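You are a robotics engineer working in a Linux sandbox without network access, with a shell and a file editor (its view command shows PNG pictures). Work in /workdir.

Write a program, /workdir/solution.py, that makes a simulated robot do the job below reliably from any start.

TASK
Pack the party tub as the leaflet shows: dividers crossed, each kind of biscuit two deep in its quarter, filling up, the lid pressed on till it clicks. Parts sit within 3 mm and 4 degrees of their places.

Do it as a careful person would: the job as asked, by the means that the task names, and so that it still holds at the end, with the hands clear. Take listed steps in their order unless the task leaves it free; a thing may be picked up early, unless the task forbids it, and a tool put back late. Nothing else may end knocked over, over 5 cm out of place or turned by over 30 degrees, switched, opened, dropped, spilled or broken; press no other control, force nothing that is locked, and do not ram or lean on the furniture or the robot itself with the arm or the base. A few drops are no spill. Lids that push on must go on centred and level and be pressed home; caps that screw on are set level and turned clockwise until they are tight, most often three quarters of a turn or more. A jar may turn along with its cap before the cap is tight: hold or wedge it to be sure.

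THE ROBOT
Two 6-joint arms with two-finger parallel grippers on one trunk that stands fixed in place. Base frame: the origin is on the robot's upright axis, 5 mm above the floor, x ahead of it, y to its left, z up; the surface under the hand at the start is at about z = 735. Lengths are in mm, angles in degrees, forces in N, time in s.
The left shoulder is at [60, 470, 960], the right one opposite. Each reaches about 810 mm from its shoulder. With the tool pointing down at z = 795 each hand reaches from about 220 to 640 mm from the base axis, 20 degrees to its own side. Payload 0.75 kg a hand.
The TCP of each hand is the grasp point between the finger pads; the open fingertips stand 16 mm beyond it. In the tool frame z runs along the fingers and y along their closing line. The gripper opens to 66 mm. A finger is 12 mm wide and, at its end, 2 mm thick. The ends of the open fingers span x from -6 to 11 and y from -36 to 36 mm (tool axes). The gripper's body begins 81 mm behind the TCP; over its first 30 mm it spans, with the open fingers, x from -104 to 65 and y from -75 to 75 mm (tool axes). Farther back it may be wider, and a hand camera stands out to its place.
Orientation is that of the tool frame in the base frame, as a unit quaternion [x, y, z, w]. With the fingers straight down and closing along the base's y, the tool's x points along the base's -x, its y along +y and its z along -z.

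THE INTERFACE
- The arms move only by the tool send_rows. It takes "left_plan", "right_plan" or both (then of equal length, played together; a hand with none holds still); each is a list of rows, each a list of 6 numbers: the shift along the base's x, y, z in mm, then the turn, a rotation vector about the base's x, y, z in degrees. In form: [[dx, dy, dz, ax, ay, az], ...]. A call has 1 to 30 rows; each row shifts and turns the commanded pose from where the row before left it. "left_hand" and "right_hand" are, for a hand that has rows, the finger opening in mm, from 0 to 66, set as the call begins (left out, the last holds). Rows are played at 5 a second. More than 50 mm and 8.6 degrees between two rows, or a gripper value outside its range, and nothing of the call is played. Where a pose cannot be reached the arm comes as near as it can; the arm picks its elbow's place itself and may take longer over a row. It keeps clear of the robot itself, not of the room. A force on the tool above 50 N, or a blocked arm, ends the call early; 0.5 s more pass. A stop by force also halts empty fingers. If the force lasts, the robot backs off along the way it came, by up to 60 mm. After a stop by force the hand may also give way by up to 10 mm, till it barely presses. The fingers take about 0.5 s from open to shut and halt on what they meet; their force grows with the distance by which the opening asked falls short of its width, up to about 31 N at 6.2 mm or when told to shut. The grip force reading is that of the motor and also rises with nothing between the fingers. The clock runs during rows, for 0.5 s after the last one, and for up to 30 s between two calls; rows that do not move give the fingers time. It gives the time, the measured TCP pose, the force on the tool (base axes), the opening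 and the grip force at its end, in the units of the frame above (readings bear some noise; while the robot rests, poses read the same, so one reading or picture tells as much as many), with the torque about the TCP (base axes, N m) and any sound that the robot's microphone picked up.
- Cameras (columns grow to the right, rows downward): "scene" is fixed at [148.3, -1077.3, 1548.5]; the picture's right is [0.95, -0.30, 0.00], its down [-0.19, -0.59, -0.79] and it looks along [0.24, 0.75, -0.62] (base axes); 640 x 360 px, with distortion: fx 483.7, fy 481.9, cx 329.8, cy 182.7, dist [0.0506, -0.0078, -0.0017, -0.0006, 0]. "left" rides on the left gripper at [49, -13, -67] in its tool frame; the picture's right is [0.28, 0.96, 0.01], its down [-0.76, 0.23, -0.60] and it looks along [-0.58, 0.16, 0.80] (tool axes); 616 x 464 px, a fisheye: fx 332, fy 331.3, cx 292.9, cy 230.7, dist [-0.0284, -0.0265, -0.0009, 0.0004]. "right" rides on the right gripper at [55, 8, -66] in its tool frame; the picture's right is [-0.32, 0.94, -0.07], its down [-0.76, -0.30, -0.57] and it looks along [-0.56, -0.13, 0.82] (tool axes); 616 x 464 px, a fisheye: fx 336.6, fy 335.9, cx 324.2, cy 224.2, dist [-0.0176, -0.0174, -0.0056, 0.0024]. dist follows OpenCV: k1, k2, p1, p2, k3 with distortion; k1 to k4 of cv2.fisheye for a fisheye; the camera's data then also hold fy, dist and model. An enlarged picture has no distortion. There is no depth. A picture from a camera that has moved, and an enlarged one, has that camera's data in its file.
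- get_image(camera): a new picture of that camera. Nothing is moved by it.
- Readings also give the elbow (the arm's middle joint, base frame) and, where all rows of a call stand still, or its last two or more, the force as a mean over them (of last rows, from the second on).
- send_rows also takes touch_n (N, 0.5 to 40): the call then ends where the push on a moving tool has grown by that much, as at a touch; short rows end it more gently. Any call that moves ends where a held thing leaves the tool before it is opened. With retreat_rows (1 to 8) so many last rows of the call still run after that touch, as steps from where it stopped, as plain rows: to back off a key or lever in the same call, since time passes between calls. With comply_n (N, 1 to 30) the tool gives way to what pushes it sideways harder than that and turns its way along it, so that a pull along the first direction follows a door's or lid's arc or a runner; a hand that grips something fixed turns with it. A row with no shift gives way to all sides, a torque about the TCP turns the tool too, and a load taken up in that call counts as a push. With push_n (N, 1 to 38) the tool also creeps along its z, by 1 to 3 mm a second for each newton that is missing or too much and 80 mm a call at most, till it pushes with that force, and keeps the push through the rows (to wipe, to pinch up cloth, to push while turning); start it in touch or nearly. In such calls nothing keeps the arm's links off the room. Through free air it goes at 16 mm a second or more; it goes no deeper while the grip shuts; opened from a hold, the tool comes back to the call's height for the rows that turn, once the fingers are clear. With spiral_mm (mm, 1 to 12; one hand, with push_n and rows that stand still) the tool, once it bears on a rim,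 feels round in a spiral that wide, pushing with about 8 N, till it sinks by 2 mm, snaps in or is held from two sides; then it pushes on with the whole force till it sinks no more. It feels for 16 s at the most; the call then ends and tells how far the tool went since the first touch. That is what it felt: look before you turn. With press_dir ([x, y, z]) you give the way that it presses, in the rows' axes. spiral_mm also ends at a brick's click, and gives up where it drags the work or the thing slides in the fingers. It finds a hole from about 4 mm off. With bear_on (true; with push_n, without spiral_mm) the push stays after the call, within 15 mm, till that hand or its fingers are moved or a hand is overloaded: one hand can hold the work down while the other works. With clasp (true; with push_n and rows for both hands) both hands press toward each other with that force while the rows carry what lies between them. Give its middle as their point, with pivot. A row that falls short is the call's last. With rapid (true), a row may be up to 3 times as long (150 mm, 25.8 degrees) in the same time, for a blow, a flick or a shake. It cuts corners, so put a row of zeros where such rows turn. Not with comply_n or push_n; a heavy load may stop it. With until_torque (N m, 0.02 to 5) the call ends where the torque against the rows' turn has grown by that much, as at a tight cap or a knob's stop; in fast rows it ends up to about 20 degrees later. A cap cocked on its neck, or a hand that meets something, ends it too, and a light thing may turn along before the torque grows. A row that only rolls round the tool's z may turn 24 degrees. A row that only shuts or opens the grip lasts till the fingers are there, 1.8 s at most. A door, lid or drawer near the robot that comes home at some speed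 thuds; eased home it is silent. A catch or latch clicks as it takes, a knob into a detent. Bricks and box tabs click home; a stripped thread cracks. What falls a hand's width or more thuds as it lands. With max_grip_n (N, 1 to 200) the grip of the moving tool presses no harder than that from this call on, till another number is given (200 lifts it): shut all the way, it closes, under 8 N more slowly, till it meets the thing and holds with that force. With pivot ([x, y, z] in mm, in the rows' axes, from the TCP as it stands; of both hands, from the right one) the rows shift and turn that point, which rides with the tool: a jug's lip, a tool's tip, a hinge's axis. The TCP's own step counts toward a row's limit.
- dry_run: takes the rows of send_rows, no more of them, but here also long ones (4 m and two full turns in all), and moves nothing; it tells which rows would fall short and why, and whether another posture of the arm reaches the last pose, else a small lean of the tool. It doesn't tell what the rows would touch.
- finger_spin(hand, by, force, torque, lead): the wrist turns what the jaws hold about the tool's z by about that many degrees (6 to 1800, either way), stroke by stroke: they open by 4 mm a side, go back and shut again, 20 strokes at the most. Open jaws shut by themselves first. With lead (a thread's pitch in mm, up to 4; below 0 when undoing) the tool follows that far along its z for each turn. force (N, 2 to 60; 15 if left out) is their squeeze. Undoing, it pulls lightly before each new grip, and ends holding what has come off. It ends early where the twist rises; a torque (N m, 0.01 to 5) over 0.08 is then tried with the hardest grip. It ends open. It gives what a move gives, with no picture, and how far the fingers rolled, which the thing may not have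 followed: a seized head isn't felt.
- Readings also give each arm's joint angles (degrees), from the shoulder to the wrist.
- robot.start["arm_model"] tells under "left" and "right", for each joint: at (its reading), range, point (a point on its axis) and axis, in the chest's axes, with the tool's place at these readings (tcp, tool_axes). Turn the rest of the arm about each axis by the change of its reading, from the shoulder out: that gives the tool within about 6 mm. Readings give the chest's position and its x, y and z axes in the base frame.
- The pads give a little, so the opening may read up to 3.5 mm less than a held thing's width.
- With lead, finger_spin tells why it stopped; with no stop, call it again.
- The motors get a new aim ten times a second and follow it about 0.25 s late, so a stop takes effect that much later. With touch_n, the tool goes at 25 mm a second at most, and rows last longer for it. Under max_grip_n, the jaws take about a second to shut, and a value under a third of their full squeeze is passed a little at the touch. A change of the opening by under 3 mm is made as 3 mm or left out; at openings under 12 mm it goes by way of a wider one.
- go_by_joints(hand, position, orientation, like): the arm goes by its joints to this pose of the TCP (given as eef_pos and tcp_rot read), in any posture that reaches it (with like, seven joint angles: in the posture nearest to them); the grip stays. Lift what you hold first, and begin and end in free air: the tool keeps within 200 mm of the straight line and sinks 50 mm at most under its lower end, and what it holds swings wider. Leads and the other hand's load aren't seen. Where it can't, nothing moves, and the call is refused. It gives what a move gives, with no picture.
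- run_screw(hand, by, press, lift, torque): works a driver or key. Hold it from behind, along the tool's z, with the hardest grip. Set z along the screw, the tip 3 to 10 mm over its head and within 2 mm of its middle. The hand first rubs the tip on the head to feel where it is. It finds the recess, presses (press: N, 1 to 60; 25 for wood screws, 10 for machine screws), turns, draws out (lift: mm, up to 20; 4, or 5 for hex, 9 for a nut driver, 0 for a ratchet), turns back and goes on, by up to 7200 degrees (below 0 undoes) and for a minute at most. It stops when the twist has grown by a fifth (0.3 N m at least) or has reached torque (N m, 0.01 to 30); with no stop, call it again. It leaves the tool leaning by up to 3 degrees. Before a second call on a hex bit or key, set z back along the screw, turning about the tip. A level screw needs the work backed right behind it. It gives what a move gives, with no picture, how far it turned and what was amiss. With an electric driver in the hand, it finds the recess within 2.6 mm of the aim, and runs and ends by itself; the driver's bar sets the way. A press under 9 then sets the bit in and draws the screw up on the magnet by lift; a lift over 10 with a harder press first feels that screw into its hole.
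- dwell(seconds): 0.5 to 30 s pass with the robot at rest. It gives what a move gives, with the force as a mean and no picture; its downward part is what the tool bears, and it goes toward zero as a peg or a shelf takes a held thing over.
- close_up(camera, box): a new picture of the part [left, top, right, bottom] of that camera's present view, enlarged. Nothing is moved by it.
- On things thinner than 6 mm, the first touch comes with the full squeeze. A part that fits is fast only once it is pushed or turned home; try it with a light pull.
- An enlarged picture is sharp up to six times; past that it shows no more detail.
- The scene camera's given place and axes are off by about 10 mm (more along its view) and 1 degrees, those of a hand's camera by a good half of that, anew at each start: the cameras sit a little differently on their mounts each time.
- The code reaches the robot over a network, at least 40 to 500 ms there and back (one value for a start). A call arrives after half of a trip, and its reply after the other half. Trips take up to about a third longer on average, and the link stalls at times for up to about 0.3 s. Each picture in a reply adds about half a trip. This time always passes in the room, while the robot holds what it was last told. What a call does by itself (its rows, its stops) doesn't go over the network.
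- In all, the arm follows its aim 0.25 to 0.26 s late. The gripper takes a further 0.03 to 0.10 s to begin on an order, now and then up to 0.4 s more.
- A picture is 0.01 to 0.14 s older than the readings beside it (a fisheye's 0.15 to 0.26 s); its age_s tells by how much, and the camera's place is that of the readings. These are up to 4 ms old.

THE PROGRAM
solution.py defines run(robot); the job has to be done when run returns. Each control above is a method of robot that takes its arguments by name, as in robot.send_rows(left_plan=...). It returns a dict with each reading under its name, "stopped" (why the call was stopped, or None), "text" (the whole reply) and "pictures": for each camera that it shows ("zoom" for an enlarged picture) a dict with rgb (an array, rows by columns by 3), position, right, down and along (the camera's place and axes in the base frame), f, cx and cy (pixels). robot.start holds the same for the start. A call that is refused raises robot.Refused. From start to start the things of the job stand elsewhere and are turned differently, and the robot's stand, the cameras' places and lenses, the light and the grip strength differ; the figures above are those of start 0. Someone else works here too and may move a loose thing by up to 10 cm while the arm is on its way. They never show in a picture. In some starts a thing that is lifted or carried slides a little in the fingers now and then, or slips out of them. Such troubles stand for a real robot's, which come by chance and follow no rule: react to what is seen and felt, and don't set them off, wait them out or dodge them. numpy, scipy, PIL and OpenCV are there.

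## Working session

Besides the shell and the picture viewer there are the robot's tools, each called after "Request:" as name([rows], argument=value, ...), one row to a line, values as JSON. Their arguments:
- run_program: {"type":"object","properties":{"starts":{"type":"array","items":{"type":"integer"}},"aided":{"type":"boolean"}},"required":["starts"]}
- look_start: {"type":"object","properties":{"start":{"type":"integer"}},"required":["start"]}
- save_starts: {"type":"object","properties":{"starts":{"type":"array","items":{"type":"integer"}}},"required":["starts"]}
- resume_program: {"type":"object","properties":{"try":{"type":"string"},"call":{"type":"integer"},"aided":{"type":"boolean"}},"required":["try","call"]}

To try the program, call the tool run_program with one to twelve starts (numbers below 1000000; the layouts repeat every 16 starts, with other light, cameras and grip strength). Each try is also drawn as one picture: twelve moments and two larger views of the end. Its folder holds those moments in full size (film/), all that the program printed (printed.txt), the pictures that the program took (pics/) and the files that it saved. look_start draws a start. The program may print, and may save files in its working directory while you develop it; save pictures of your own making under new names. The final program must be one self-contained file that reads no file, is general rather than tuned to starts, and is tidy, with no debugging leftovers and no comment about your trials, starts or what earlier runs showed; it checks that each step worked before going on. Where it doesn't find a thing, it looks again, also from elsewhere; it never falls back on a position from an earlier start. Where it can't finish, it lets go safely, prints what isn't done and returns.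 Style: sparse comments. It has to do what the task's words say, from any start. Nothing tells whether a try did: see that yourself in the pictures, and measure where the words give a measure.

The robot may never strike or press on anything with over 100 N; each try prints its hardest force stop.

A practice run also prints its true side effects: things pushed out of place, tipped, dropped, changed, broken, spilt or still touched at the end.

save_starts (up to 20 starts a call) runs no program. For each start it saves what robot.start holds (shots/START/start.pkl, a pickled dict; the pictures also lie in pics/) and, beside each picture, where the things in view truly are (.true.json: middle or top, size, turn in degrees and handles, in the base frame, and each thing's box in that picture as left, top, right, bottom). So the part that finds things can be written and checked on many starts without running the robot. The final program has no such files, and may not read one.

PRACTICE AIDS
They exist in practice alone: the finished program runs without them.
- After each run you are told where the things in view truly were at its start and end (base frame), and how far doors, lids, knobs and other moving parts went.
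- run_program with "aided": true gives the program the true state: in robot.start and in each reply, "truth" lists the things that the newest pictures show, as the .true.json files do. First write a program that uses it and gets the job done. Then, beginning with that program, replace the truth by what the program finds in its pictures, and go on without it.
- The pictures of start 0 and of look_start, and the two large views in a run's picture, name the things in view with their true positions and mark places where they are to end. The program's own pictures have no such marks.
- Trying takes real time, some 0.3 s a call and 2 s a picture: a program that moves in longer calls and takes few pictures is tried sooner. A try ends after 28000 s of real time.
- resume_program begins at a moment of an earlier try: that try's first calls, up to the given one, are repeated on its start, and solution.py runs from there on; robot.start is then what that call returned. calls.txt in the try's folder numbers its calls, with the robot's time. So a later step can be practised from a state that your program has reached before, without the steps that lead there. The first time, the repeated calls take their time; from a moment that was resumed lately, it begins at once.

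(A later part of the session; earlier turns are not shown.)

```bash
cd /workdir && cat src/a_geom.py src/b_view.py src/c_shapes.py src/d_world.py
```

```text
"""Packs the party tub: crossed dividers, two layers of biscuits as on the leaflet, lid pressed on."""
import itertools
from collections import Counter
from functools import partial

import cv2
import numpy as np
from scipy import ndimage
from scipy.spatial.transform import Rotation

UP = np.array([0.0, 0.0, 1.0])


class Failed(Exception):
    """A step could not be done."""


# ---------------------------------------------------------------- geometry

def rot(vec):
    return cv2.Rodrigues(np.radians(np.asarray(vec, float)))[0]


def rotvec(R):
    return Rotation.from_matrix(R).as_rotvec(degrees=True)


def rot_y(angle):
    c, s = np.cos(np.radians(angle)), np.sin(np.radians(angle))
    return np.array([[c, 0, s], [0, 1, 0], [-s, 0, c]])


def rot_z(angle):
    c, s = np.cos(np.radians(angle)), np.sin(np.radians(angle))
    return np.array([[c, -s, 0], [s, c, 0], [0, 0, 1]])


def upright_on(normal):
    """A turn whose z is this normal."""
    across = unit(np.cross(np.eye(3)[np.argmin(abs(normal))], normal))
    return np.c_[across, np.cross(normal, across), normal]


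def frame(R=None, p=(0, 0, 0)):
    T = np.eye(4)
    if R is not None:
        T[:3, :3] = R
    T[:3, 3] = p
    return T


def inverse(T):
    return frame(T[:3, :3].T, -T[:3, :3].T @ T[:3, 3])


def apply(T, points):
    return np.asarray(points, float) @ T[:3, :3].T + T[:3, 3]


def shifted(T, shift):
    return frame(T[:3, :3], T[:3, 3] + shift)


def nudged(T, step):
    """T shifted, and turned about its own origin, along the axes of its parent."""
    return frame(rot(step[3:6]) @ T[:3, :3], T[:3, 3] + step[:3])


def difference(A, B):
    """The step that nudges B onto A."""
    return np.r_[A[:3, 3] - B[:3, 3], rotvec(A[:3, :3] @ B[:3, :3].T)]


def yaw_of(T):
    return np.degrees(np.arctan2(T[1, 0], T[0, 0]))


def tilt_of(T):
    return angle_between(T[:3, 2], UP)


def wrap(angle, period=360.0):
    return (angle + period / 2) % period - period / 2


def norm(v):
    return np.linalg.norm(v, axis=-1)


def unit(v):
    return v / np.maximum(norm(v), 1e-9)[..., None]


def angle_between(a, b):
    return np.degrees(np.arccos(np.clip(a @ b, -1, 1)))


def ramp(values, zero, one):
    return np.clip((values - zero) / (one - zero), 0, 1)
# ---------------------------------------------------------------- pictures

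def given_pose(picture):
    u, _, vt = np.linalg.svd(np.c_[picture["right"], picture["down"], picture["along"]])
    return frame(u @ vt, picture["position"])


class View:
    """A picture, its lens, and colour channels in which a wanted edge is a step of about 1."""

    def __init__(self, picture, camera):
        self.camera = camera + " camera"
        self.focal = np.array([picture["f"], picture.get("fy", picture["f"])], float)
        self.centre = np.array([picture["cx"], picture["cy"]], float)
        self.fisheye = picture.get("model") == "fisheye"
        self.dist = picture.get("dist")

        rgb = cv2.GaussianBlur(np.asarray(picture["rgb"], np.float32), (0, 0), 0.7) + 4
        some = rgb[::4, ::4].reshape(-1, 3)
        paleness = some.min(1) * (some.max(1) < 245)
        some = some[paleness >= np.percentile(paleness, 72)]
        self.rgb = rgb / np.median(some, 0)
        self.size = np.array(rgb.shape[1::-1])
        self.hidden = np.zeros(rgb.shape[:2], np.float32)
        r, g, b = cv2.split(self.rgb)
        light = (r + g + b) / 3
        self.channels = {
            "light": light / 0.4,
            "dark": -light / 0.4,
            "shine": np.log(light) / 0.2,
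            "tint": np.clip(np.log((b + g) / (2 * r)), -0.12, 0.12) / 0.03,
            "red": (r + b - 2 * g) / (light + 0.03),
            "pale": -(r - b) / (r + b + 0.03) / 0.25,
            "colour": np.sqrt(((r - g) ** 2 + (g - b) ** 2 + (b - r) ** 2) / 2) / (light + 0.05) / 0.35,
        }
        self.channels["warm"] = -self.channels["tint"]
        murky = (light < 0.3) | (self.channels["colour"] > 0.6)
        self.murky = cv2.dilate(murky.astype(np.float32), np.ones((5, 5), np.uint8))

    def project(self, points):
        """Pixels of points in the camera's frame."""
        x, y, z = np.moveaxis(np.asarray(points, float), -1, 0)
        d = self.dist
        if self.fisheye:
            r = np.hypot(x, y) + 1e-9
            t = np.arctan2(r, z)
            t2 = np.minimum(t, 1.2) ** 2
            gain = t * (1 + t2 * (d[0] + t2 * (d[1] + t2 * (d[2] + t2 * d[3])))) / r
            x, y = x * gain, y * gain
        else:
            x, y = x / np.maximum(z, 1.0), y / np.maximum(z, 1.0)
            if d is not None:
                r2 = np.minimum(x * x + y * y, 2.0)
                gain = 1 + r2 * (d[0] + r2 * (d[1] + r2 * d[4]))
                x, y = (x * gain + 2 * d[2] * x * y + d[3] * (r2 + 2 * x * x),
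                        y * gain + d[2] * (r2 + 2 * y * y) + 2 * d[3] * x * y)
        return np.stack([x, y], -1) * self.focal + self.centre

    def cover(self, channel):
        return self.hidden + self.murky if channel == "tint" else self.hidden

    def patch(self, points, margin):
        """A mask of the convex outline of these camera-frame points."""
        mask = np.zeros_like(self.hidden)
        if points[:, 2].min() > 5:
            hull = cv2.convexHull(np.clip(self.project(points), -5000, 5000).astype(np.int32))
            cv2.fillConvexPoly(mask, hull, 1.0)
            cv2.polylines(mask, [hull], True, 1.0, 2 * margin)
        return mask


def sample(image, pixels):
    """Values of the image at these pixels, NaN outside it."""
    grid = np.clip(pixels, -9, 9999).reshape(len(pixels), -1, 2).astype(np.float32)
    values = cv2.remap(image, grid, None, cv2.INTER_LINEAR, borderMode=cv2.BORDER_CONSTANT,
                       borderValue=(np.nan,) * 3)
    return values.reshape(pixels.shape[:-1] + image.shape[2:])


# ---------------------------------------------------------------- fitting outlines
# An outline is a list of (channel, pieces, roughness in mm). A piece of edge is three points:
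# its middle, its end, and a point on the side where the channel is higher.

def line(start, end, side, count):
    start, end = np.asarray(start, float), np.asarray(end, float)
    middle = start + (np.arange(count)[:, None] + 0.5) / count * (end - start)
    return np.stack([middle, middle + (end - start) / (2 * count), middle + side], 1)


def ring(radius, z, count):
    angle = np.arange(count) * 2 * np.pi / count
    return np.c_[radius * np.cos(angle), radius * np.sin(angle), np.full(count, z)]


def silhouette(points, eye):
    """Index pairs of the edges that bound the convex hull of the points as seen from the eye."""
    rays = unit(points - eye)
    rays = rays @ upright_on(unit(rays.mean(0)))
    flat = rays[:, :2] / np.maximum(rays[:, 2:], 0.05)
    order = cv2.convexHull(flat.astype(np.float32), returnPoints=False).ravel()
    return list(zip(order, np.roll(order, -1)))


def edge_normals(pixels):
    normal = unit((pixels[:, 1] - pixels[:, 0])[:, ::-1] * [1, -1])
    return normal * np.where(((pixels[:, 2] - pixels[:, 0]) * normal).sum(1) < 0, -1, 1)[:, None]


def find_edges(view, channel, pieces, reach):
    """Searches across each piece (camera frame) for its step: pixels, normals, seen and found flags."""
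    pixels = view.project(pieces)
    along, normal = pixels[:, 1] - pixels[:, 0], edge_normals(pixels)
    offsets = np.arange(-np.ceil(reach) - 3, np.ceil(reach) + 3.1, 0.5)
    grid = (pixels[:, 0, None, None] + offsets[None, :, None, None] * normal[:, None, None]
            + np.linspace(-1, 1, 9)[None, None, :, None] * along[:, None, None])
    blocked = ndimage.maximum_filter1d(~(sample(view.cover(channel), grid).max(2) < 0.5), 7, axis=1)
    colours = np.nan_to_num(sample(view.rgb, grid).mean(2))
    slopes = 7 * ndimage.gaussian_filter1d(colours, 2.0, order=1, axis=1, mode="nearest")
    steps = norm(slopes) / 0.2
    if channel != "any":
        profile = np.nan_to_num(sample(view.channels[channel], grid).mean(2))
        # a divider has much the colour of the table, so any edge counts for something
        steps = np.maximum(7 * ndimage.gaussian_filter1d(profile, 2.4, order=1, axis=1, mode="nearest"),
                           0.6 * np.tanh(steps) * (channel in ("pale", "warm", "shine")))

    def peak(strength, weight):
        crest = (strength >= np.roll(strength, 1, 1)) & (strength >= np.roll(strength, -1, 1))
        score = strength * weight * crest * ~blocked * (abs(offsets) <= reach + 0.5)
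        best = np.clip(score.argmax(1), 5, len(offsets) - 6)
        low, top, high = (strength[rows, best + i] for i in (-1, 0, 1))
        fine = np.clip(0.25 * (low - high) / np.minimum(low - 2 * top + high, -1e-9), -0.5, 0.5)
        return best, offsets[best] + fine, top * (score[rows, best] > 0)

    rows = np.arange(len(pieces))
    best, offset, height = peak(steps, np.exp(-0.5 * (offsets / reach) ** 2))
    if channel != "tint":
        # colour ratios put a blurred edge too far into its darker side
        contrast = colours[rows, best + 5] - colours[rows, best - 5]
        _, exact, sharp = peak((slopes * contrast[:, None]).sum(2), abs(offsets - offset[:, None]) <= 2)
        offset = np.where(sharp > 0.01, exact, offset)
    seen = ~blocked[:, len(offsets) // 2]
    return pixels[:, 0] + offset[:, None] * normal, normal, seen, seen & (height > 0.25)


class Fit:
    """The pose, in the camera's frame, that lays a shape's outline on the picture's edges."""

    def __init__(self, view, shape, start, expected, spread, reach):
        stiffness = np.linalg.inv(spread)
        self.pose = start
        while True:
            outline = shape(inverse(self.pose)[:3, 3])
            points = np.concatenate([pieces[:, 0] for _, pieces, _ in outline])
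            roughness = np.concatenate([np.full(len(pieces), rough) for _, pieces, rough in outline])
            placed = apply(self.pose, points)
            moves = np.stack([view.project(placed + 0.1 * e) - view.project(placed) for e in np.eye(3)], 2) * 10
            inside = (abs(view.project(placed) / view.size - 0.5) < 0.5).all(1)
            per_mm = np.median(np.sqrt((moves[inside] ** 2).sum((1, 2)) / 2)) if inside.any() else 1.0
            search = np.clip(reach * per_mm, 2.0, 40.0)
            edges = [find_edges(view, c, apply(self.pose, p), search) for c, p, _ in outline]
            pixels, normals, seen, found = (np.concatenate(column) for column in zip(*edges))
            gradient = np.einsum("ni,nij->nj", normals, moves)
            noise = np.hypot(0.35, roughness * norm(gradient))
            jacobian = np.c_[gradient, np.radians(np.cross(placed - self.pose[:3, 3], gradient))]
            # neighbouring pieces share their errors
            weight = found / noise ** 2 * min(1.0, 24 / max(found.sum(), 1))
            for _ in range(5):
                miss = ((view.project(apply(self.pose, points)) - pixels) * normals).sum(1) * found
                robust = weight / (1 + (miss / np.maximum(1.5 * noise, search / 4)) ** 2)
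                self.information = jacobian.T @ (jacobian * robust[:, None])
                self.pull = jacobian.T @ (robust * miss)
                step = -np.linalg.solve(self.information + stiffness,
                                        self.pull + stiffness @ difference(self.pose, expected))
                self.pose = nudged(self.pose, step)
                self.pull += self.information @ step
            if reach < 0.8:
                break
            reach *= 0.65
        self.points, self.seen = points, seen
        self.matched = found & (abs(miss) < 2.5 * noise)
        self.count = int(self.matched.sum())
        self.support = float((found / (1 + (miss / (1.5 * noise)) ** 2)).sum())
        self.share = self.count / max(seen.sum(), 1)
        away = difference(self.pose, expected)
        self.surprise = float(np.sqrt(away @ stiffness @ away))
# ---------------------------------------------------------------- shapes
# Sizes are those of a tub 160 mm wide; the scale of the set at hand is estimated from the pictures.
# Each shape has its origin in the middle of its foot and gives the outline seen from an eye.

TUB_HALF, TUB_MOUTH_HALF, TUB_FOOT_HALF, TUB_HEIGHT, TUB_FLOOR = 80.0, 77.6, 75.1, 46.8, 3.3
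DIVIDER_HALF, DIVIDER_HEIGHT = 76.15, 34.0
LID_HALF, LID_PANE_HALF, LID_SEAT = 80.9, 68.85, 39.6
KNOB_RADIUS, KNOB_TOP = 16.2, 31.9
KNOB = np.r_[ring(KNOB_RADIUS, 10.5, 16), ring(11.8, KNOB_TOP, 16)]
BISCUIT_RADIUS, BISCUIT_HEIGHT, FILLING_RADIUS = 20.65, 12.0, 8.95
BOARD_TOP, TRAY_FLOOR = 8.0, 3.6
BISCUIT_MIDDLE, DIVIDER_MIDDLE = BISCUIT_HEIGHT / 2 * UP, DIVIDER_HEIGHT / 2 * UP
# the lowest corners of the gripper's body and camera, in the tool's frame
HAND_CORNERS = np.array([[x, side * y, z] for side in (-1, 1) for x, y, z in (
    (-106, 35, -79), (-70, 35, -79), (-35, 77, -79), (35, 77, -79), (72, 32, -56), (24, 55, -31), (-24, 55, -31))])
SIDES = [rot_z(90 * i) for i in range(4)]


def box(xs, ys, zs):
    """Points along the long (x) edges of a box."""
    return np.array(list(itertools.product(np.linspace(*xs, 5), ys, zs)), float)


def tub_shape(eye):
    pieces = []
    for R in SIDES:
        x, _, z = eye @ R
        band = abs(TUB_FOOT_HALF + (x - TUB_FOOT_HALF) * TUB_HEIGHT / z - TUB_HALF)
        if x < TUB_HALF or band > 5:
            down = [TUB_FOOT_HALF - TUB_HALF, 0, -TUB_HEIGHT]
            pieces.append(line([TUB_HALF, -70, TUB_HEIGHT], [TUB_HALF, 70, TUB_HEIGHT], unit(np.array(down)), 10) @ R.T)
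            if band > 5:
                pieces.append(line([TUB_FOOT_HALF, -66, 1.7], [TUB_FOOT_HALF, 66, 1.7], -unit(np.array(down)), 8) @ R.T)
        if x > TUB_HALF + 3:
            pieces.append(line([TUB_MOUTH_HALF, -68, TUB_HEIGHT], [TUB_MOUTH_HALF, 68, TUB_HEIGHT], [1, 0, 0], 14) @ R.T)
    return [("tint", np.concatenate(pieces), 0.3)]


def divider_shape(eye, slot, channel):
    """slot is 1 for the divider slotted from above, -1 for the other, 0 for the long edges alone."""
    h, end, face = DIVIDER_HEIGHT, DIVIDER_HALF, np.copysign(1.5, eye[1])
    slant = abs(eye[1]) / np.hypot(eye[1], eye[2])
    count, roughness = (7, 0.25) if eye[2] > 130 else (14, 0.15)
    edges, crease, ends, cut = [], [], [], []
    for s in (-1, 1):
        low = 0 if abs(eye[1]) > 1.5 else h
        edges.append(line([5 * s, -face, h], [(end - 4) * s, -face, h], [0, face, 0], count))
        edges.append(line([5 * s, face, low], [(end - 6) * s, face, low], [0, -face, 0], count))
        if channel != "pale" and slant > 0.11:
            crease.append(line([5 * s, face, h], [(end - 4) * s, face, h], [0, -face, 0], count))
        if eye[0] * s < end:
            ends += 2 * [line([end * s, -1, h], [end * s, 1, h], [-s, 0, 0], 1)]
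        if slant > 0.12:
            ends.append(line([end * s, face, h / 2], [end * s, face, h - 3], [-s, 0, 0], 2 + 2 * (slant > 0.45)))
        if slant > 0.2:
            cut.append(line([1.7 * s, face, 17 + slot], [1.7 * s, face, 17 + 13 * slot], [s, 0, 0], 3))
        if slot > 0 and eye[0] * s > -0.1 * eye[2]:
            x, z = (3.4, h) if eye[0] * s > 0.42 * (eye[2] - h) else (1.7, h - 4)
            cut += 2 * [line([x * s, -1.2, z], [x * s, 1.2, z], [s, 0, 0], 1)]
        elif slot > 0:
            cut.append(line([1.7 * s, -face, 24], [1.7 * s, -face, 30], [s, 0, 0], 2))
    marks = [("any", np.concatenate(pieces), rough) for pieces, rough in ((ends, 0.4), (cut, 0.12)) if pieces and slot]
    return [(name, np.concatenate(pieces), roughness) for name, pieces in ((channel, edges), ("any", crease)) if pieces] + marks


def flat_divider_shape(eye, slot):
    h, end, face = DIVIDER_HEIGHT, DIVIDER_HALF, np.copysign(1.5, eye[1])
    half = np.r_[line([5, face, 0], [end - 6, face, 0], UP, 7), line([5, face, h], [end - 6, face, h], -UP, 7),
                 line([end, face, 5], [end, face, h - 5], [-1, 0, 0], 5),
                 line([1.7, face, 17 + slot], [1.7, face, 17 + 13 * slot], [1, 0, 0], 3)]
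    return [("shine", np.r_[half, half * [-1, 1, 1]], 0.2)]


def round_outline(points, eye):
    """Pieces along the silhouette of a convex body."""
    middle = points.mean(0)
    return np.concatenate([line(points[i], points[j], 0.1 * (middle - (points[i] + points[j]) / 2), 1)
                           for i, j in silhouette(points, eye)])


def lid_shape(eye):
    pieces = []
    for R in SIDES:
        x = (eye @ R)[0]
        if x < LID_HALF:
            pieces.append(line([LID_HALF, -72, 9.3], [LID_HALF, 72, 9.3], [-1, 0, 0], 10) @ R.T)
        pieces.append(line([LID_PANE_HALF, -64, 10.1], [LID_PANE_HALF, 64, 10.1], [1, 0, 0], 10) @ R.T)
    return [("red", np.concatenate(pieces), 0.2), ("red", round_outline(KNOB, eye), 0.35)]


def biscuit_shape(eye, stretch, channel):
    body = np.r_[ring(BISCUIT_RADIUS, 1.6, 24), ring(BISCUIT_RADIUS, 9.8, 24)]
    outline = [(channel, round_outline(body @ stretch, eye), 0.7)]
    if unit(eye)[2] > 0.45:
        outline.append(("any", round_outline(ring(FILLING_RADIUS, 10.5, 16) @ stretch, eye), 0.35))
    return outline


def finger_corners(opening, side, length=40.0):
    """The tapered end of a finger, in the tool's frame."""
    return np.array([[x + dx * h, side * (opening / 2 + y + (dy + twist * front) * h), 16 - h]
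                     for h in (0, length)
                     for front, (x, dx) in enumerate(((-1.47, -0.36), (8.38, 0.2)))
                     for y, dy, twist in ((-0.05, 0.101, 0.01), (1.95, 0.425, 0.016))])


def knuckle_corners(opening, side):
    return np.array([[x, side * (opening / 2 + y), z]
                     for half, inner, outer, z in ((16, 4, 18, -22), (20, 4, 32, -29), (24, 6, 34, -44))
                     for x in (-half, half) for y in (inner, outer)])


def finger_points(opening):
    """Points along the edges of both fingers, across their tips, and from one tip to the other."""
    tips, roots = np.moveaxis([finger_corners(opening, side, 54).reshape(2, 4, 3) for side in (-1, 1)], 1, 0)
    return np.r_[np.linspace(tips, roots, 37).reshape(-1, 3), np.linspace(tips[:, :2], tips[:, 2:], 5).reshape(-1, 3),
                 np.linspace(*tips.mean(1), 50)]


def finger_shape(eye, opening):
    """Seen from the side, the two fingers merge into one wedge."""
    pieces, fingers, apart = [], [finger_corners(opening, side) for side in (-1, 1)], abs(eye[1]) < 40
    for corners in fingers if apart else [np.concatenate(fingers)]:
        for i, j in silhouette(corners, eye):
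            a, b = corners[i], corners[j]
            if max(a[2], b[2]) > 0 and norm(b - a) > 4:
                pieces.append(line(a + unit(b - a), b - unit(b - a), 0.2 * (corners.mean(0) - (a + b) / 2),
                                   8 if norm(b - a) > 20 else 3))
    return [("dark", np.concatenate(pieces), 0.03 if apart else 0.5)]
# ---------------------------------------------------------------- kinematics

SHOULDERS = {"left": np.array([60.0, 470.0, 960.0]), "right": np.array([60.0, -470.0, 960.0])}
JOINT_SIGNS = {"left": np.array([-1, 1, 1, -1, 1, -1]), "right": np.ones(6)}
UPPER_ARM, FOREARM, HAND = np.array([59.55, 0.0, 300.0]), 300.0, 199.8


def forward(side, q):
    R = rot_z(q[0]) @ rot_y(q[1])
    p = SHOULDERS[side] + R @ UPPER_ARM
    R = R @ rot_y(q[2])
    p = p + R[:, 2] * FOREARM
    R = R @ rot_z(q[3]) @ rot_y(q[4]) @ rot_z(q[5])
    return frame(R, p + R[:, 2] * HAND)


def wrist_of(side, T):
    return T[:3, 3] - HAND * T[:3, 2] - SHOULDERS[side]


def backward(side, T):
    """Joint angles, elbow up, for a tool pose."""
    wrist, upper = wrist_of(side, T), norm(UPPER_ARM)
    crank = np.arctan2(UPPER_ARM[0], UPPER_ARM[2])
    bend = np.arccos(np.clip((wrist @ wrist - upper ** 2 - FOREARM ** 2) / (2 * upper * FOREARM), -1, 1))
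    lean = np.arctan2(norm(wrist[:2]), wrist[2]) - np.arctan2(FOREARM * np.sin(bend), upper + FOREARM * np.cos(bend))
    arm = np.degrees([np.arctan2(wrist[1], wrist[0]), lean - crank, bend + crank])
    M = (rot_z(arm[0]) @ rot_y(arm[1] + arm[2])).T @ T[:3, :3]
    hand = [np.arctan2(M[1, 2], M[0, 2]), np.arccos(np.clip(M[2, 2], -1, 1)), np.arctan2(M[2, 1], -M[2, 0])]
    return np.r_[arm, np.degrees(hand)]


def read_joints(reply, side):
    """The joint readings, refined by the finer reading of the tool's pose."""
    q = np.delete(np.array(reply[side + "_joint angles"], float), 2) * JOINT_SIGNS[side]
    pose = forward(side, q)
    read = frame(Rotation.from_quat(reply[side + "_tcp_rot"]).as_matrix(), reply[side + "_eef_pos"])
    weight = np.repeat([0.5, 0.85], 3)
    jacobian = np.array([difference(forward(side, q + 0.01 * e), pose) * weight / 0.01 for e in np.eye(6)])
    return q + np.linalg.solve(jacobian @ jacobian.T + np.eye(6), jacobian @ (difference(read, pose) * weight))


# ---------------------------------------------------------------- where things are

def spread(across, up, tilt, turn):
    return np.array([across, across, up, tilt, tilt, turn], float)


ARM_WANDER = spread(1.1, 1.0, 0.3, 0.2)


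class World:
    """A Kalman filter over the errors of the arms and cameras, the parts' scale and the things' poses."""

    def __init__(self, start):
        self.mean, self.cov, self.slots, self.links = np.zeros(0), np.zeros((0, 0)), {}, {}
        self.joints = {side: read_joints(start, side) for side in SHOULDERS}
        self.declare("scale", [0.05])
        self.link("table", None, frame(p=(0, 0, 738)), spread(0, 10, 0.1, 0))
        for side in SHOULDERS:
            self.declare(side + " joints", [1.2, 1.5, 1.5, 2.5, 2.5, 2.5, 4, 4, 4])
            self.declare(side, ARM_WANDER)
            mount = inverse(forward(side, self.joints[side])) @ given_pose(start["pictures"][side])
            self.link(side + " camera", side, mount, spread(6, 6, 0.45, 0.45))

    def __getitem__(self, name):
        return self.mean[self.slots[name]]

    def declare(self, name, deviations):
        """Starts a block of the state afresh, at zero."""
        if name not in self.slots:
            self.slots[name] = np.arange(len(deviations)) + len(self.mean)
            self.mean = np.pad(self.mean, (0, len(deviations)))
            self.cov = np.pad(self.cov, (0, len(deviations)))
        self.fade(name, 0.0, deviations)

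    def fade(self, name, keep, deviations):
        slot = self.slots[name]
        self.mean[slot] *= keep
        self.cov[slot] *= keep
        self.cov[:, slot] *= keep
        self.cov[slot, slot] += np.square(deviations)

    def link(self, name, parent, anchor, deviations):
        self.links[name] = parent, anchor
        self.declare(name, deviations)

    def moved(self, side, joints):
        keep = np.exp(-norm(joints - self.joints[side]) / 60)
        self.fade(side, keep, ARM_WANDER * np.sqrt(1 - keep ** 2))
        self.joints[side] = joints

    @property
    def scale(self):
        return 1 + self["scale"][0]

    def pose(self, name, seen_from=None):
        if seen_from is not None:
            return inverse(self.pose(seen_from)) @ self.pose(name)
        if name is None:
            return np.eye(4)
        if name in SHOULDERS:
            error = self[name + " joints"]
            return nudged(shifted(forward(name, self.joints[name] + error[:6]), error[6:]), self[name])
        parent, anchor = self.links[name]
        return self.pose(parent) @ nudged(anchor, self[name])

    def joints_for(self, side, T):
        """The readings at which the tool truly has this pose."""
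        error = self[side + " joints"]
        return backward(side, shifted(nudged(T, -self[side]), -error[6:])) - error[:6]

    def chain(self, name):
        if name in SHOULDERS:
            return [name, name + " joints"]
        return [] if name is None else [name] + self.chain(self.links[name][0])

    def expect(self, name, seen_from):
        """A relative pose, shrunk to the shapes' size, and its derivative by the state."""
        def relative():
            T = self.pose(name, seen_from)
            return T if name in SHOULDERS else frame(T[:3, :3], T[:3, 3] / self.scale)

        pose, jacobian = relative(), np.zeros((6, len(self.mean)))
        for block in {"scale"} | (set(self.chain(name)) ^ set(self.chain(seen_from))):
            for i in self.slots[block]:
                self.mean[i] += 1e-4
                jacobian[:, i] = difference(relative(), pose) / 1e-4
                self.mean[i] -= 1e-4
        return pose, jacobian

    def fit(self, view, name, shape, start=None, reach=None):
        expected, jacobian = self.expect(name, view.camera)
        cov = jacobian @ self.cov @ jacobian.T + np.diag(np.square(spread(0.1, 0.1, 0.03, 0.03)))
        if reach is None:
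            reach = np.clip(2.5 * np.sqrt(cov[0, 0] + cov[1, 1]), 2.0, 12.0)
        return Fit(view, shape, expected if start is None else start, expected, cov, reach)

    def accept(self, view, name, fit):
        expected, jacobian = self.expect(name, view.camera)
        cross = self.cov @ jacobian.T
        gain = cross @ np.linalg.inv(np.eye(6) + fit.information @ jacobian @ cross)
        self.mean -= gain @ (fit.information @ difference(expected, fit.pose) + fit.pull)
        self.cov -= gain @ fit.information @ cross.T
        self.cov = (self.cov + self.cov.T) / 2
```

```bash
cd /workdir && cat src/e_search.py src/f_arm.py
```

```text
# ---------------------------------------------------------------- searching a picture

TABLE_AREA = np.array([[100.0, -920.0], [800.0, 540.0]])


def around(points, turns):
    return np.concatenate([np.asarray(points, float) @ rot_z(360 * i / turns).T for i in range(turns)])


class Pattern:
    """Probes of three points each: one on the thing, where the channel is high, and two beside it."""

    def __init__(self, channel, probes, step, yaws, scales=(1.0,)):
        self.channel, self.probes, self.step, self.yaws, self.scales = channel, probes, step, yaws, scales

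    def search(self, view, camera, base, scale, centre, radius, count):
        """The best upright poses at height base near the centre, as (score, pose)."""
        low = np.maximum(centre[:2] - radius, TABLE_AREA[0])
        size = np.ceil((np.minimum(centre[:2] + radius, TABLE_AREA[1]) - low) / self.step).astype(int)
        if size.min() < 1:
            return []
        rim = int(1.1 * scale * norm(self.probes[..., :2]).max() / self.step) + 2
        ground = low + (np.moveaxis(np.indices(size + 2 * rim), 0, -1) - rim) * self.step
        image = np.where(view.cover(self.channel) > 0, np.nan, cv2.blur(view.channels[self.channel], (3, 3)))
        levels = {}
        for z in np.unique(self.probes[..., 2]):
            points = np.dstack([ground, np.full(ground.shape[:2], base + z * scale)])
            levels[z] = sample(image, view.project(apply(inverse(camera), points)))
        # one of the two points beside a clear wall may be seen through it
        beside = np.minimum if self.channel == "tint" else np.maximum
        best, best_yaw = np.zeros(size, np.float32), np.zeros(size)
        for yaw, gain in itertools.product(self.yaws, self.scales):
            cells = np.round(self.probes @ rot_z(yaw).T * scale * gain / self.step).astype(int) + rim
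            score = np.zeros(size, np.float32)
            for probe, cell in zip(self.probes, cells):
                on, one, other = (levels[z][i:i + size[0], j:j + size[1]] for z, (i, j, _) in zip(probe[:, 2], cell))
                vote = np.clip(on - beside(one, other), -0.3, 0.5)
                score += cv2.patchNaNs(vote, 0)
            score *= 2 / len(self.probes)
            best_yaw[score > best] = yaw
            best = np.maximum(best, score)
        smooth = cv2.GaussianBlur(best, (0, 0), 0.8)
        found = []
        while len(found) < count and smooth.max() > 0.1:
            i, j = np.unravel_index(smooth.argmax(), smooth.shape)
            found.append((best[i, j], frame(rot_z(best_yaw[i, j]), [*(low + self.step * np.array([i, j])), base])))
            cv2.circle(smooth, (int(j), int(i)), int(20 / self.step), 0, -1)
        return found


TUB_PATTERN = Pattern("tint", around([[[73, y, 23], [89, y, 47], [84, y, 0]] for y in np.linspace(-60, 60, 9)], 4),
                      3.0, range(0, 90, 5), (0.94, 1.0, 1.06))
LID_PATTERN = Pattern("red", around([[[75, y, 10], [90, y, 10], [60, y, 10]] for y in np.linspace(-55, 55, 6)], 4),
                      3.0, range(0, 90, 5), (0.94, 1.0, 1.06))
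DIVIDER_PATTERN = Pattern("pale", around([[[x, 0, 17], [x, 14, 17], [x, -14, 17]] for x in np.linspace(6, 70, 9)], 2),
                          1.5, range(0, 180, 3))
RIDGE_PATTERN = Pattern("shine", around([[[x, 0, 34], [x, 4, 34], [x, -4, 34]] for x in np.linspace(6, 70, 9)], 2),
                        1.0, np.arange(0, 180, 1.5))
FLAT_PATTERN = Pattern("shine", around([[[x, 11, 0], [x, 23, 0], [x, 23, 0]] for x in np.linspace(-63, 63, 10)]
                                       + [[[69, y, 0], [83, y, 0], [83, y, 0]] for y in (-9, 0, 9)], 2),
                       2.0, range(0, 180, 4), (0.95, 1.0, 1.05))
BISCUIT_PATTERN = Pattern("colour", around([[[r, 0, 8], [28, 0, 5], [28, 0, 5]] for r in (12, 17)], 12), 2.0, [0])


KINDS = ("pandan", "butter", "chocolate", "strawberry")
# front left, front right, back right, back left: in the tub, and as drawn on the leaflet
QUARTERS = 39.4 * np.array([[-1, 1], [-1, -1], [1, -1], [1, 1]])
DRAWN_ANGLES = np.radians([198, 295, 20, 112])


def hue_of(rgb):
    red, blue = np.log(rgb[..., 0] / rgb[..., 1]), np.log(rgb[..., 2] / rgb[..., 1])
    return np.degrees(np.arctan2(blue, red)), np.hypot(red, blue)


def kind_mask(rgb, kind):
    """From 0 to 1, how much each pixel has the colour of this kind of biscuit."""
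    hue, strength = hue_of(rgb)
    brown = ramp(hue, -68, -56) * ramp(hue, 2, -10) * ramp(rgb[..., 1], 0.5, 0.4)
    low, high = {"pandan": (-142, -91), "butter": (-91, -42), "chocolate": (-70, 5), "strawberry": (-20, 52)}[kind]
    return (ramp(strength, 0.1, 0.26) * ramp(hue, low - 6, low + 6) * ramp(hue, high + 6, high - 6)
            * (brown if kind == "chocolate" else 1 - brown))


def visible(view, image, T, points):
    """Values of an image at points of a frame given in the camera's; NaN where they are covered."""
    pixels = view.project(apply(T, points))
    values = sample(image, pixels)
    values[~(sample(view.hidden, pixels) < 0.5)] = np.nan
    return values


def biscuit_kind(view, T):
    """The kind of the biscuit at this pose, if it has the colour of one and a filling on top."""
    colours = []
    for points in (ring(15, 11, 24), ring(5, 9, 12)):
        values = visible(view, view.rgb, T, points)
        if np.isnan(values).mean() > 0.6:
            return None
        colours.append(np.nanmedian(values, 0))
    body, filling = colours
    hue, strength = hue_of(body)
    red, green, _ = np.log(filling / body)
    if green < min(red, 0) - 0.17 and -140 < hue < -48:
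        return "pandan" if hue < -91 else "butter"
    if strength < 0.14 or green < max(red, 0.1) + 0.1:
        return None
    if red > 0.45:
        return "chocolate" if -70 < hue < 20 else None
    return "strawberry" if -20 < hue < 45 else None


class Sightlines:
    """Rays from several pictures, and for each how much it speaks for a biscuit's dough (1) or against it (-1).
    A guess at a biscuit is its middle and the normal out of its filling."""

    def __init__(self, points, directions, votes, floor):
        self.points, self.directions, self.votes, self.floor = np.float32(points), np.float32(directions), votes, floor
        self.random = np.random.default_rng(0)

    def cast(self, guesses, every=1, swell=0.0):
        """For each guess and ray: how far along the ray the biscuit is met, and whether dough shows there."""
        points, directions = self.points[::every], self.directions[::every]
        middle, normal = np.split(np.float32(guesses), 2, 1)
        height = normal @ points.T - (normal * middle).sum(1, keepdims=True)
        climb = normal @ directions.T + 1e-6
        a = 1.0001 - climb ** 2
        b = (points * directions).sum(1) - middle @ directions.T - height * climb
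        c = norm(points) ** 2 - 2 * middle @ points.T + norm(middle)[:, None] ** 2 - height ** 2
        through, half = -height / climb, (5.3 + swell) / abs(climb)
        depth, top = np.clip(-b / a, through - half, through + half), through + 4.5 / climb
        hit = c + depth * (2 * b + a * depth) < (BISCUIT_RADIUS + swell) ** 2
        filling = (climb < 0) & (c + top * (2 * b + a * top) < FILLING_RADIUS ** 2)
        return np.where(hit, depth, np.inf), hit & ~filling

    def gain(self, guesses, scene, every=1, swell=0.0):
        """How many more votes are explained when a biscuit is added to a scene of (depths, dough)."""
        depth, dough = self.cast(guesses, every, swell)
        change = (depth < scene[0][::every]) * (dough - np.float32(scene[1][::every]))
        return change @ self.votes[::every] * every

    def added(self, guess, scene):
        (depth,), (dough,) = self.cast([guess])
        return np.minimum(depth, scene[0]), np.where(depth < scene[0], dough, scene[1])

    def search(self, guesses, scene, other=None, steps=(6, 5, 4, 3, 2.2, 1.5, 1, 0.6, 0.4)):
        """Breeds the best guess from these, beside another biscuit."""
        scene = scene if other is None else self.added(other, scene)
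        for step in steps:
            lowest = guesses[:, 2] - BISCUIT_RADIUS * norm(guesses[:, 3:5]) - BISCUIT_HEIGHT / 2 * abs(guesses[:, 5])
            score = self.gain(guesses, scene, 7 if step > 2 else 1) - 15 * np.maximum(self.floor - 1.5 - lowest, 0)
            if other is not None:
                apart = guesses[:, :3] - other[:3]
                axial = np.maximum(abs(apart @ other[3:]), abs((apart * guesses[:, 3:]).sum(1)))
                score -= 15 * np.maximum(np.minimum(BISCUIT_HEIGHT - 1 - axial, 38 - norm(apart)), 0)
            best = guesses[np.argsort(-score)[:int(8 * step) + 3]]
            children = np.repeat(best, 14, 0)
            children += self.random.normal(0, step, children.shape) * np.repeat([0.6, 0.05], 3)
            guesses = np.r_[best, np.c_[children[:, :3], unit(children[:, 3:])]]
        return best[0]

    def explain(self, places, scene, least):
        """The one or two biscuits with their middles near these places that the votes call for, if any."""
        def fresh(*kept):
            normals = unit(self.random.normal(size=(1200, 3)) * [1, 1, 2.5])
            return np.vstack([*kept, np.c_[self.random.choice(places, 1200), normals]])

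        def worth(guess, other, swell=0.0):
            return self.gain([guess], scene if other is None else self.added(other, scene), 1, swell)[0] / 800

        single = first = self.search(fresh(), scene)
        second = self.search(fresh(), scene, first)
        for _ in range(2):
            first = self.search(fresh(first), scene, second)
            second = self.search(fresh(second), scene, first)
        pairs = sorted([(first, second), (second, first)], key=lambda pair: -worth(*pair))
        if worth(first, None) + worth(second, first) < worth(single, None) + 0.1:
            pairs = [(single, None)]
        # a large patch of the same colour would gain by swelling
        return [guess for guess, other in pairs if worth(guess, None) > least and worth(guess, other, 5) < worth(guess, other) - 0.1]


def slot_scores(view, T):
    """For a divider known only by its long edges: {slot: (score, shift of its middle along it)}."""
    along = np.arange(-140, 140.1, 0.5)
    face = np.copysign(1.5, inverse(T)[1, 3])

    def profile(channel, y, z):
        points = np.c_[along, np.full(len(along), y), np.full(len(along), z)]
        values = ndimage.convolve1d(visible(view, view.channels[channel], T, points), np.ones(3) / 3)
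        return lambda shift: np.roll(values, -int(round(2 * shift)))

    def vote(values, most):
        return np.clip(np.nan_to_num(values) / most, 0, 1)

    def gap(channel, y, z, most):
        at = profile(channel, y, z)
        return vote(np.minimum(at(-5), at(5)) - at(0), most)

    top = profile("light", 0, DIVIDER_HEIGHT)
    ends = sum(vote(top(s * (DIVIDER_HALF - 3)) - top(s * (DIVIDER_HALF + 3)), 0.3) for s in (-1, 1))
    slots = {1: gap("pale", -face / 2, DIVIDER_HEIGHT, 0.4) + gap("light", 0, DIVIDER_HEIGHT, 0.4),
             -1: gap("pale", face, 3, 0.4) + gap("pale", face, 9, 0.4)}
    scores = {slot: ndimage.gaussian_filter1d(ends / 2 + slots[slot] - slots[-slot] / 2, 2) * (abs(along) < 55)
              for slot in slots}
    return {slot: (score.max(), along[score.argmax()]) for slot, score in scores.items()}


def drawn_order(sheet):
    """Finds four different biscuits drawn round a point of a flattened leaflet: score, kinds, (row, column)."""
    hue, strength = hue_of(sheet)
    paper = ndimage.uniform_filter(ndimage.maximum_filter(sheet.min(2), 31), 31)
    bright = sheet.max(2) > 0.55 * paper
    marks = {"pandan": (-140 < hue) & (hue < -88) & (strength > 0.2),
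             "butter": (-88 < hue) & (hue < -42) & (strength > 0.28) & bright,
             "chocolate": (-70 < hue) & (hue < -5) & (strength > 0.12) & (strength < 0.9) & ~bright,
             "strawberry": (-15 < hue) & (hue < 45) & (strength > 0.18) & (strength < 0.75) & bright}
    marks = {kind: ndimage.maximum_filter(ndimage.gaussian_filter(mark.astype(float), 6), 5)
             for kind, mark in marks.items()}
    results = []
    for radius in (19, 23, 28):
        shifts = np.round(radius * np.c_[-np.sin(DRAWN_ANGLES), np.cos(DRAWN_ANGLES)]).astype(int)
        at = [{kind: np.roll(mark, -shift, (0, 1)) for kind, mark in marks.items()} for shift in shifts]
        for order in itertools.permutations(KINDS):
            score = np.min([place[kind] for place, kind in zip(at, order)], 0)
            results.append((score.max(), order, np.unravel_index(score.argmax(), score.shape)))
    return max(results)
# ---------------------------------------------------------------- moving an arm

REACH = 580.0
PLATFORM_FRONT, PLATFORM_HALF, PLATFORM_TOP = 175.0, 605.0, 835.0
TREMOR = np.array([0.08, 0.12, 0.16, 0.16, 0.15, 0.16])
COMPLIANCE = np.array([0, 0.011, 0.0073, 0, 0, 0])
FINGERTIP = np.array([3.4, 0.0, 16.0])
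TOUCH, SOFT_GRIP, EDGE_GRIP, FULL_GRIP = 0.22, 4, 12, 200
GRIP_STEP = 3.0


def pointing(heading, pitch=0.0, roll=0.0):
    """The tool pointing down with its camera looking along the heading, the fingers pitched that way."""
    return rot_z(heading) @ rot_y(180 - pitch) @ rot([roll, 0, 0])


def tips_at(R, point):
    return frame(R, point - R @ FINGERTIP)


def backed(T, distance):
    return T @ frame(p=-distance * UP)


class Arm:
    """Friction makes each joint trail its command by some slack, so the command leads by as much."""

    def __init__(self, robot, world, side):
        self.robot, self.world, self.side = robot, world, side
        self.reply = robot.start
        self.clicked = False
        self.held, self.span = None, 0.0
        self.barred_wrists = []
        self.command = self.joints - self.sag(self.joints)
        self.friction = np.array([0.13, 1.22, 0.37, 0.12, 0.25, 0.16])
        # for each joint, the covariance of its command and its friction
        self.cov = np.array([np.diag([0.1, (0.2 * f) ** 2]) for f in self.friction])

    @property
    def joints(self):
        return self.world.joints[self.side]

    @property
    def pose(self):
        return self.world.pose(self.side)

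    @property
    def tips(self):
        return apply(self.pose, FINGERTIP)

    @property
    def opening(self):
        return self.reply[self.side + "_opening"]

    @property
    def push(self):
        return self.reply.get(self.side + "_mean force", self.reply[self.side + "_force"])[2]

    def bearing(self, point):
        x, y = (point - SHOULDERS[self.side])[:2]
        return np.degrees(np.arctan2(y, x))

    def reaches(self, T):
        if any(norm(wrist_of(self.side, T) - barred) < 35 for barred in self.barred_wrists):
            return False
        q = self.world.joints_for(self.side, T)
        T = forward(self.side, q)
        wrist, body = wrist_of(self.side, T), apply(T, [0, 0, -95])
        front, half = (177, 350) if body[2] > 940 else (222, PLATFORM_HALF + 35)
        clear = body[0] > front + max(50 * abs(T[0, 1]), -36 * T[0, 0]) or abs(body[1]) > half
        return (clear and 130 < norm(wrist[:2]) and norm(wrist) < REACH
                and abs(q[3]) < 80 and 6 < q[4] < 120 and abs(q[5]) < 165)

    def barrier(self, *poses):
        """An endless cost unless the arm reaches all these poses."""
        return 0 if all(self.reaches(T) for T in poses) else np.inf

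    def load(self, q):
        return norm(wrist_of(self.side, forward(self.side, q))[:2]) / 500

    def slack(self, q):
        return self.friction * [1, 0.3 + 0.7 * self.load(q), 1, 1, 1, 1]

    def sag(self, q):
        return np.array([0, 1.42 * self.load(q), max(1.1 * np.sin(np.radians(q[1] + q[2])) - 0.58, 0), 0, 0, 0])

    def send(self, rows, opening=None, **options):
        options[self.side + "_plan"] = np.round(rows, 4).tolist()
        if opening is not None:
            options[self.side + "_hand"] = float(np.clip(opening, 0, 66))
        self.reply = self.robot.send_rows(**options)
        self.clicked |= any(word in str(self.reply.get("heard")) for word in ("snap", "click"))
        for side in SHOULDERS:
            self.world.moved(side, read_joints(self.reply, side))
        if self.reply["stopped"]:
            self.command = self.joints - self.sag(self.joints)
            self.cov[:, 0, 0] = 4.0
        return self.reply

    def follow(self, path, in_touch=False, **options):
        """Plays joint waypoints. Returns why the move was stopped, if it was."""
        q, run, commands = self.joints, np.zeros(6), [self.command]
        for target in path:
            step = target - q
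            step *= (step * run > 0) | (abs(step) > 0.6 * TREMOR)
            run = np.where(run * step < 0, step, run + step)
            q = q + step
            commands.append(target - self.sag(target) + np.sign(run) * self.slack(target))
        rows = []
        for a, b in zip(commands, commands[1:]):
            row = difference(forward(self.side, b), forward(self.side, a))
            parts = int(max(norm(row[:3]) / 48, norm(row[3:]) / 8.3)) + 1
            rows += [row / parts] * parts
        rows += [np.zeros(6)] * 2
        for part in np.array_split(rows, np.ceil(len(rows) / 30)):
            if self.send(part, **options)["stopped"]:
                return self.reply["stopped"]
        self.cov[:, 0, 0] += TREMOR ** 2 * (0.06 + norm(commands[-1] - self.command) / 100)
        self.cov[:, 0, 0] += "out of reach" in self.reply["text"]
        self.command = commands[-1]
        if not in_touch:
            self.learn(np.sign(run) * ((run + self.joints - q) * np.sign(run) > TREMOR))
        return None

    def learn(self, dragged):
        slack = self.slack(self.joints)
        lead = self.command - self.joints + self.sag(self.joints)
        for j in range(6):
            way = dragged[j] or np.sign(lead[j]) * (abs(lead[j]) > slack[j])
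            if way:
                effect = np.array([-1.0, way * slack[j] / self.friction[j]])
                gain = self.cov[j] @ effect / (effect @ self.cov[j] @ effect + TREMOR[j] ** 2)
                change = gain * (lead[j] - way * slack[j])
                self.command[j] += change[0]
                self.friction[j] = max(self.friction[j] + change[1], 0.02)
                self.cov[j] -= np.outer(gain, effect @ self.cov[j])

    def glide(self, *poses, step=30.0, **options):
        """Moves along straight lines through these poses."""
        path = [self.joints]
        for T in poses:
            start, goal = path[-1], self.world.joints_for(self.side, T)
            A, B = forward(self.side, start), forward(self.side, goal)
            turn = max(norm(difference(B, A)[3:]), abs(goal[5] - start[5]) / 1.5)
            count = int(max(norm(B[:3, 3] - A[:3, 3]) / step, turn / 7.5)) + 1
            for t in np.arange(1, count + 1) / count:
                q = backward(self.side, frame(unit(((1 - t) * A + t * B)[:3, :3].T).T, ((1 - t) * A + t * B)[:3, 3]))
                path.append(np.r_[q[:5], (1 - t) * start[5] + t * goal[5]])
        return self.follow(path[1:], **options)

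    def miss(self, T, lever=40.0, upright=0.5):
        """How far the tool is from a pose, in mm, counting turns at the end of a lever."""
        error = difference(T, self.pose)
        return norm(np.r_[error[:2], upright * error[2], lever * np.radians(error[3:])])

    def go(self, *poses, within=None, lever=40.0, upright=0.5, **options):
        """Glides through the poses and, if asked, corrects until it is near enough to the last one."""
        stopped = self.glide(*poses, **options)
        for attempt in range(10):
            if stopped:
                raise Failed(f"the {self.side} arm was stopped: {stopped}")
            if self.held and not self.feels(self.span / 2):
                raise Failed(f"the {self.held} has left the fingers")
            if within is None or self.miss(poses[-1], lever, upright) < within + 0.04 * attempt ** 2:
                return
            if self.push > 10:
                break
            if attempt > 1 and "out of reach" in self.reply["text"]:
                self.barred_wrists.append(wrist_of(self.side, poses[-1]))
                break
            stopped = self.glide(poses[-1])
        raise Failed(f"the {self.side} arm did not get to its place")

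    def grip(self, opening, force=None):
        options = {} if force is None else {"max_grip_n": force}
        self.send(np.zeros((4, 6)), opening, **options)

    def grip_forces(self):
        """The present reading and then fresh ones, as they are noisy."""
        for i in range(7):
            yield (self.send(np.zeros((1, 6))) if i else self.reply)[self.side + "_grip_force"]

    def feels(self, least_width):
        return self.opening > least_width and any(force > TOUCH for force in self.grip_forces())

    def pinch(self, width):
        """Closes on a soft thing by position, a millimetre deeper each time, until it is felt.
        Shutting on it would dent it, as a low limit on the force is passed at the touch."""
        start, left_out, enough = width + 2.1, 0, 0.5
        for _ in range(24):
            before = self.opening
            steps = (before - start) / GRIP_STEP
            if steps < -0.5 or abs(steps - round(steps)) > 0.23:
                self.grip(start + GRIP_STEP * np.ceil(steps + 1), FULL_GRIP)
                continue
            # asked for less than its least step, the gripper makes that step, or none, and bears down no further
            self.grip(before - (0.68 + 0.05 * left_out) * GRIP_STEP, FULL_GRIP)
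            near = self.opening < width + 1.2 or next(self.grip_forces()) > TOUCH
            force = np.mean(list(self.grip_forces())) if near else 0
            if force > enough:
                return
            left_out = (left_out + 1) * (before - self.opening < 1)
            start -= steps < 0.5 and not left_out
            # a step must not begin in touch
            if force > TOUCH:
                start, enough = self.opening + 2.1, TOUCH

    def press(self, force):
        """Bears straight down from where the tool is, loading only the joints that carry the force."""
        q = self.joints
        drop = np.array([forward(self.side, q)[2, 3] - forward(self.side, q + 0.01 * e)[2, 3] for e in np.eye(6)])
        strain = force * drop / 0.01 * COMPLIANCE
        goal = q - self.sag(q) + strain + np.clip(strain, 0, self.slack(q)) * [0, 1, 0, 0, 0, 0]
        row = difference(forward(self.side, goal), forward(self.side, self.command))
        self.command = goal
        self.send([row / 6] * 6 + [np.zeros(6)] * 4)
```

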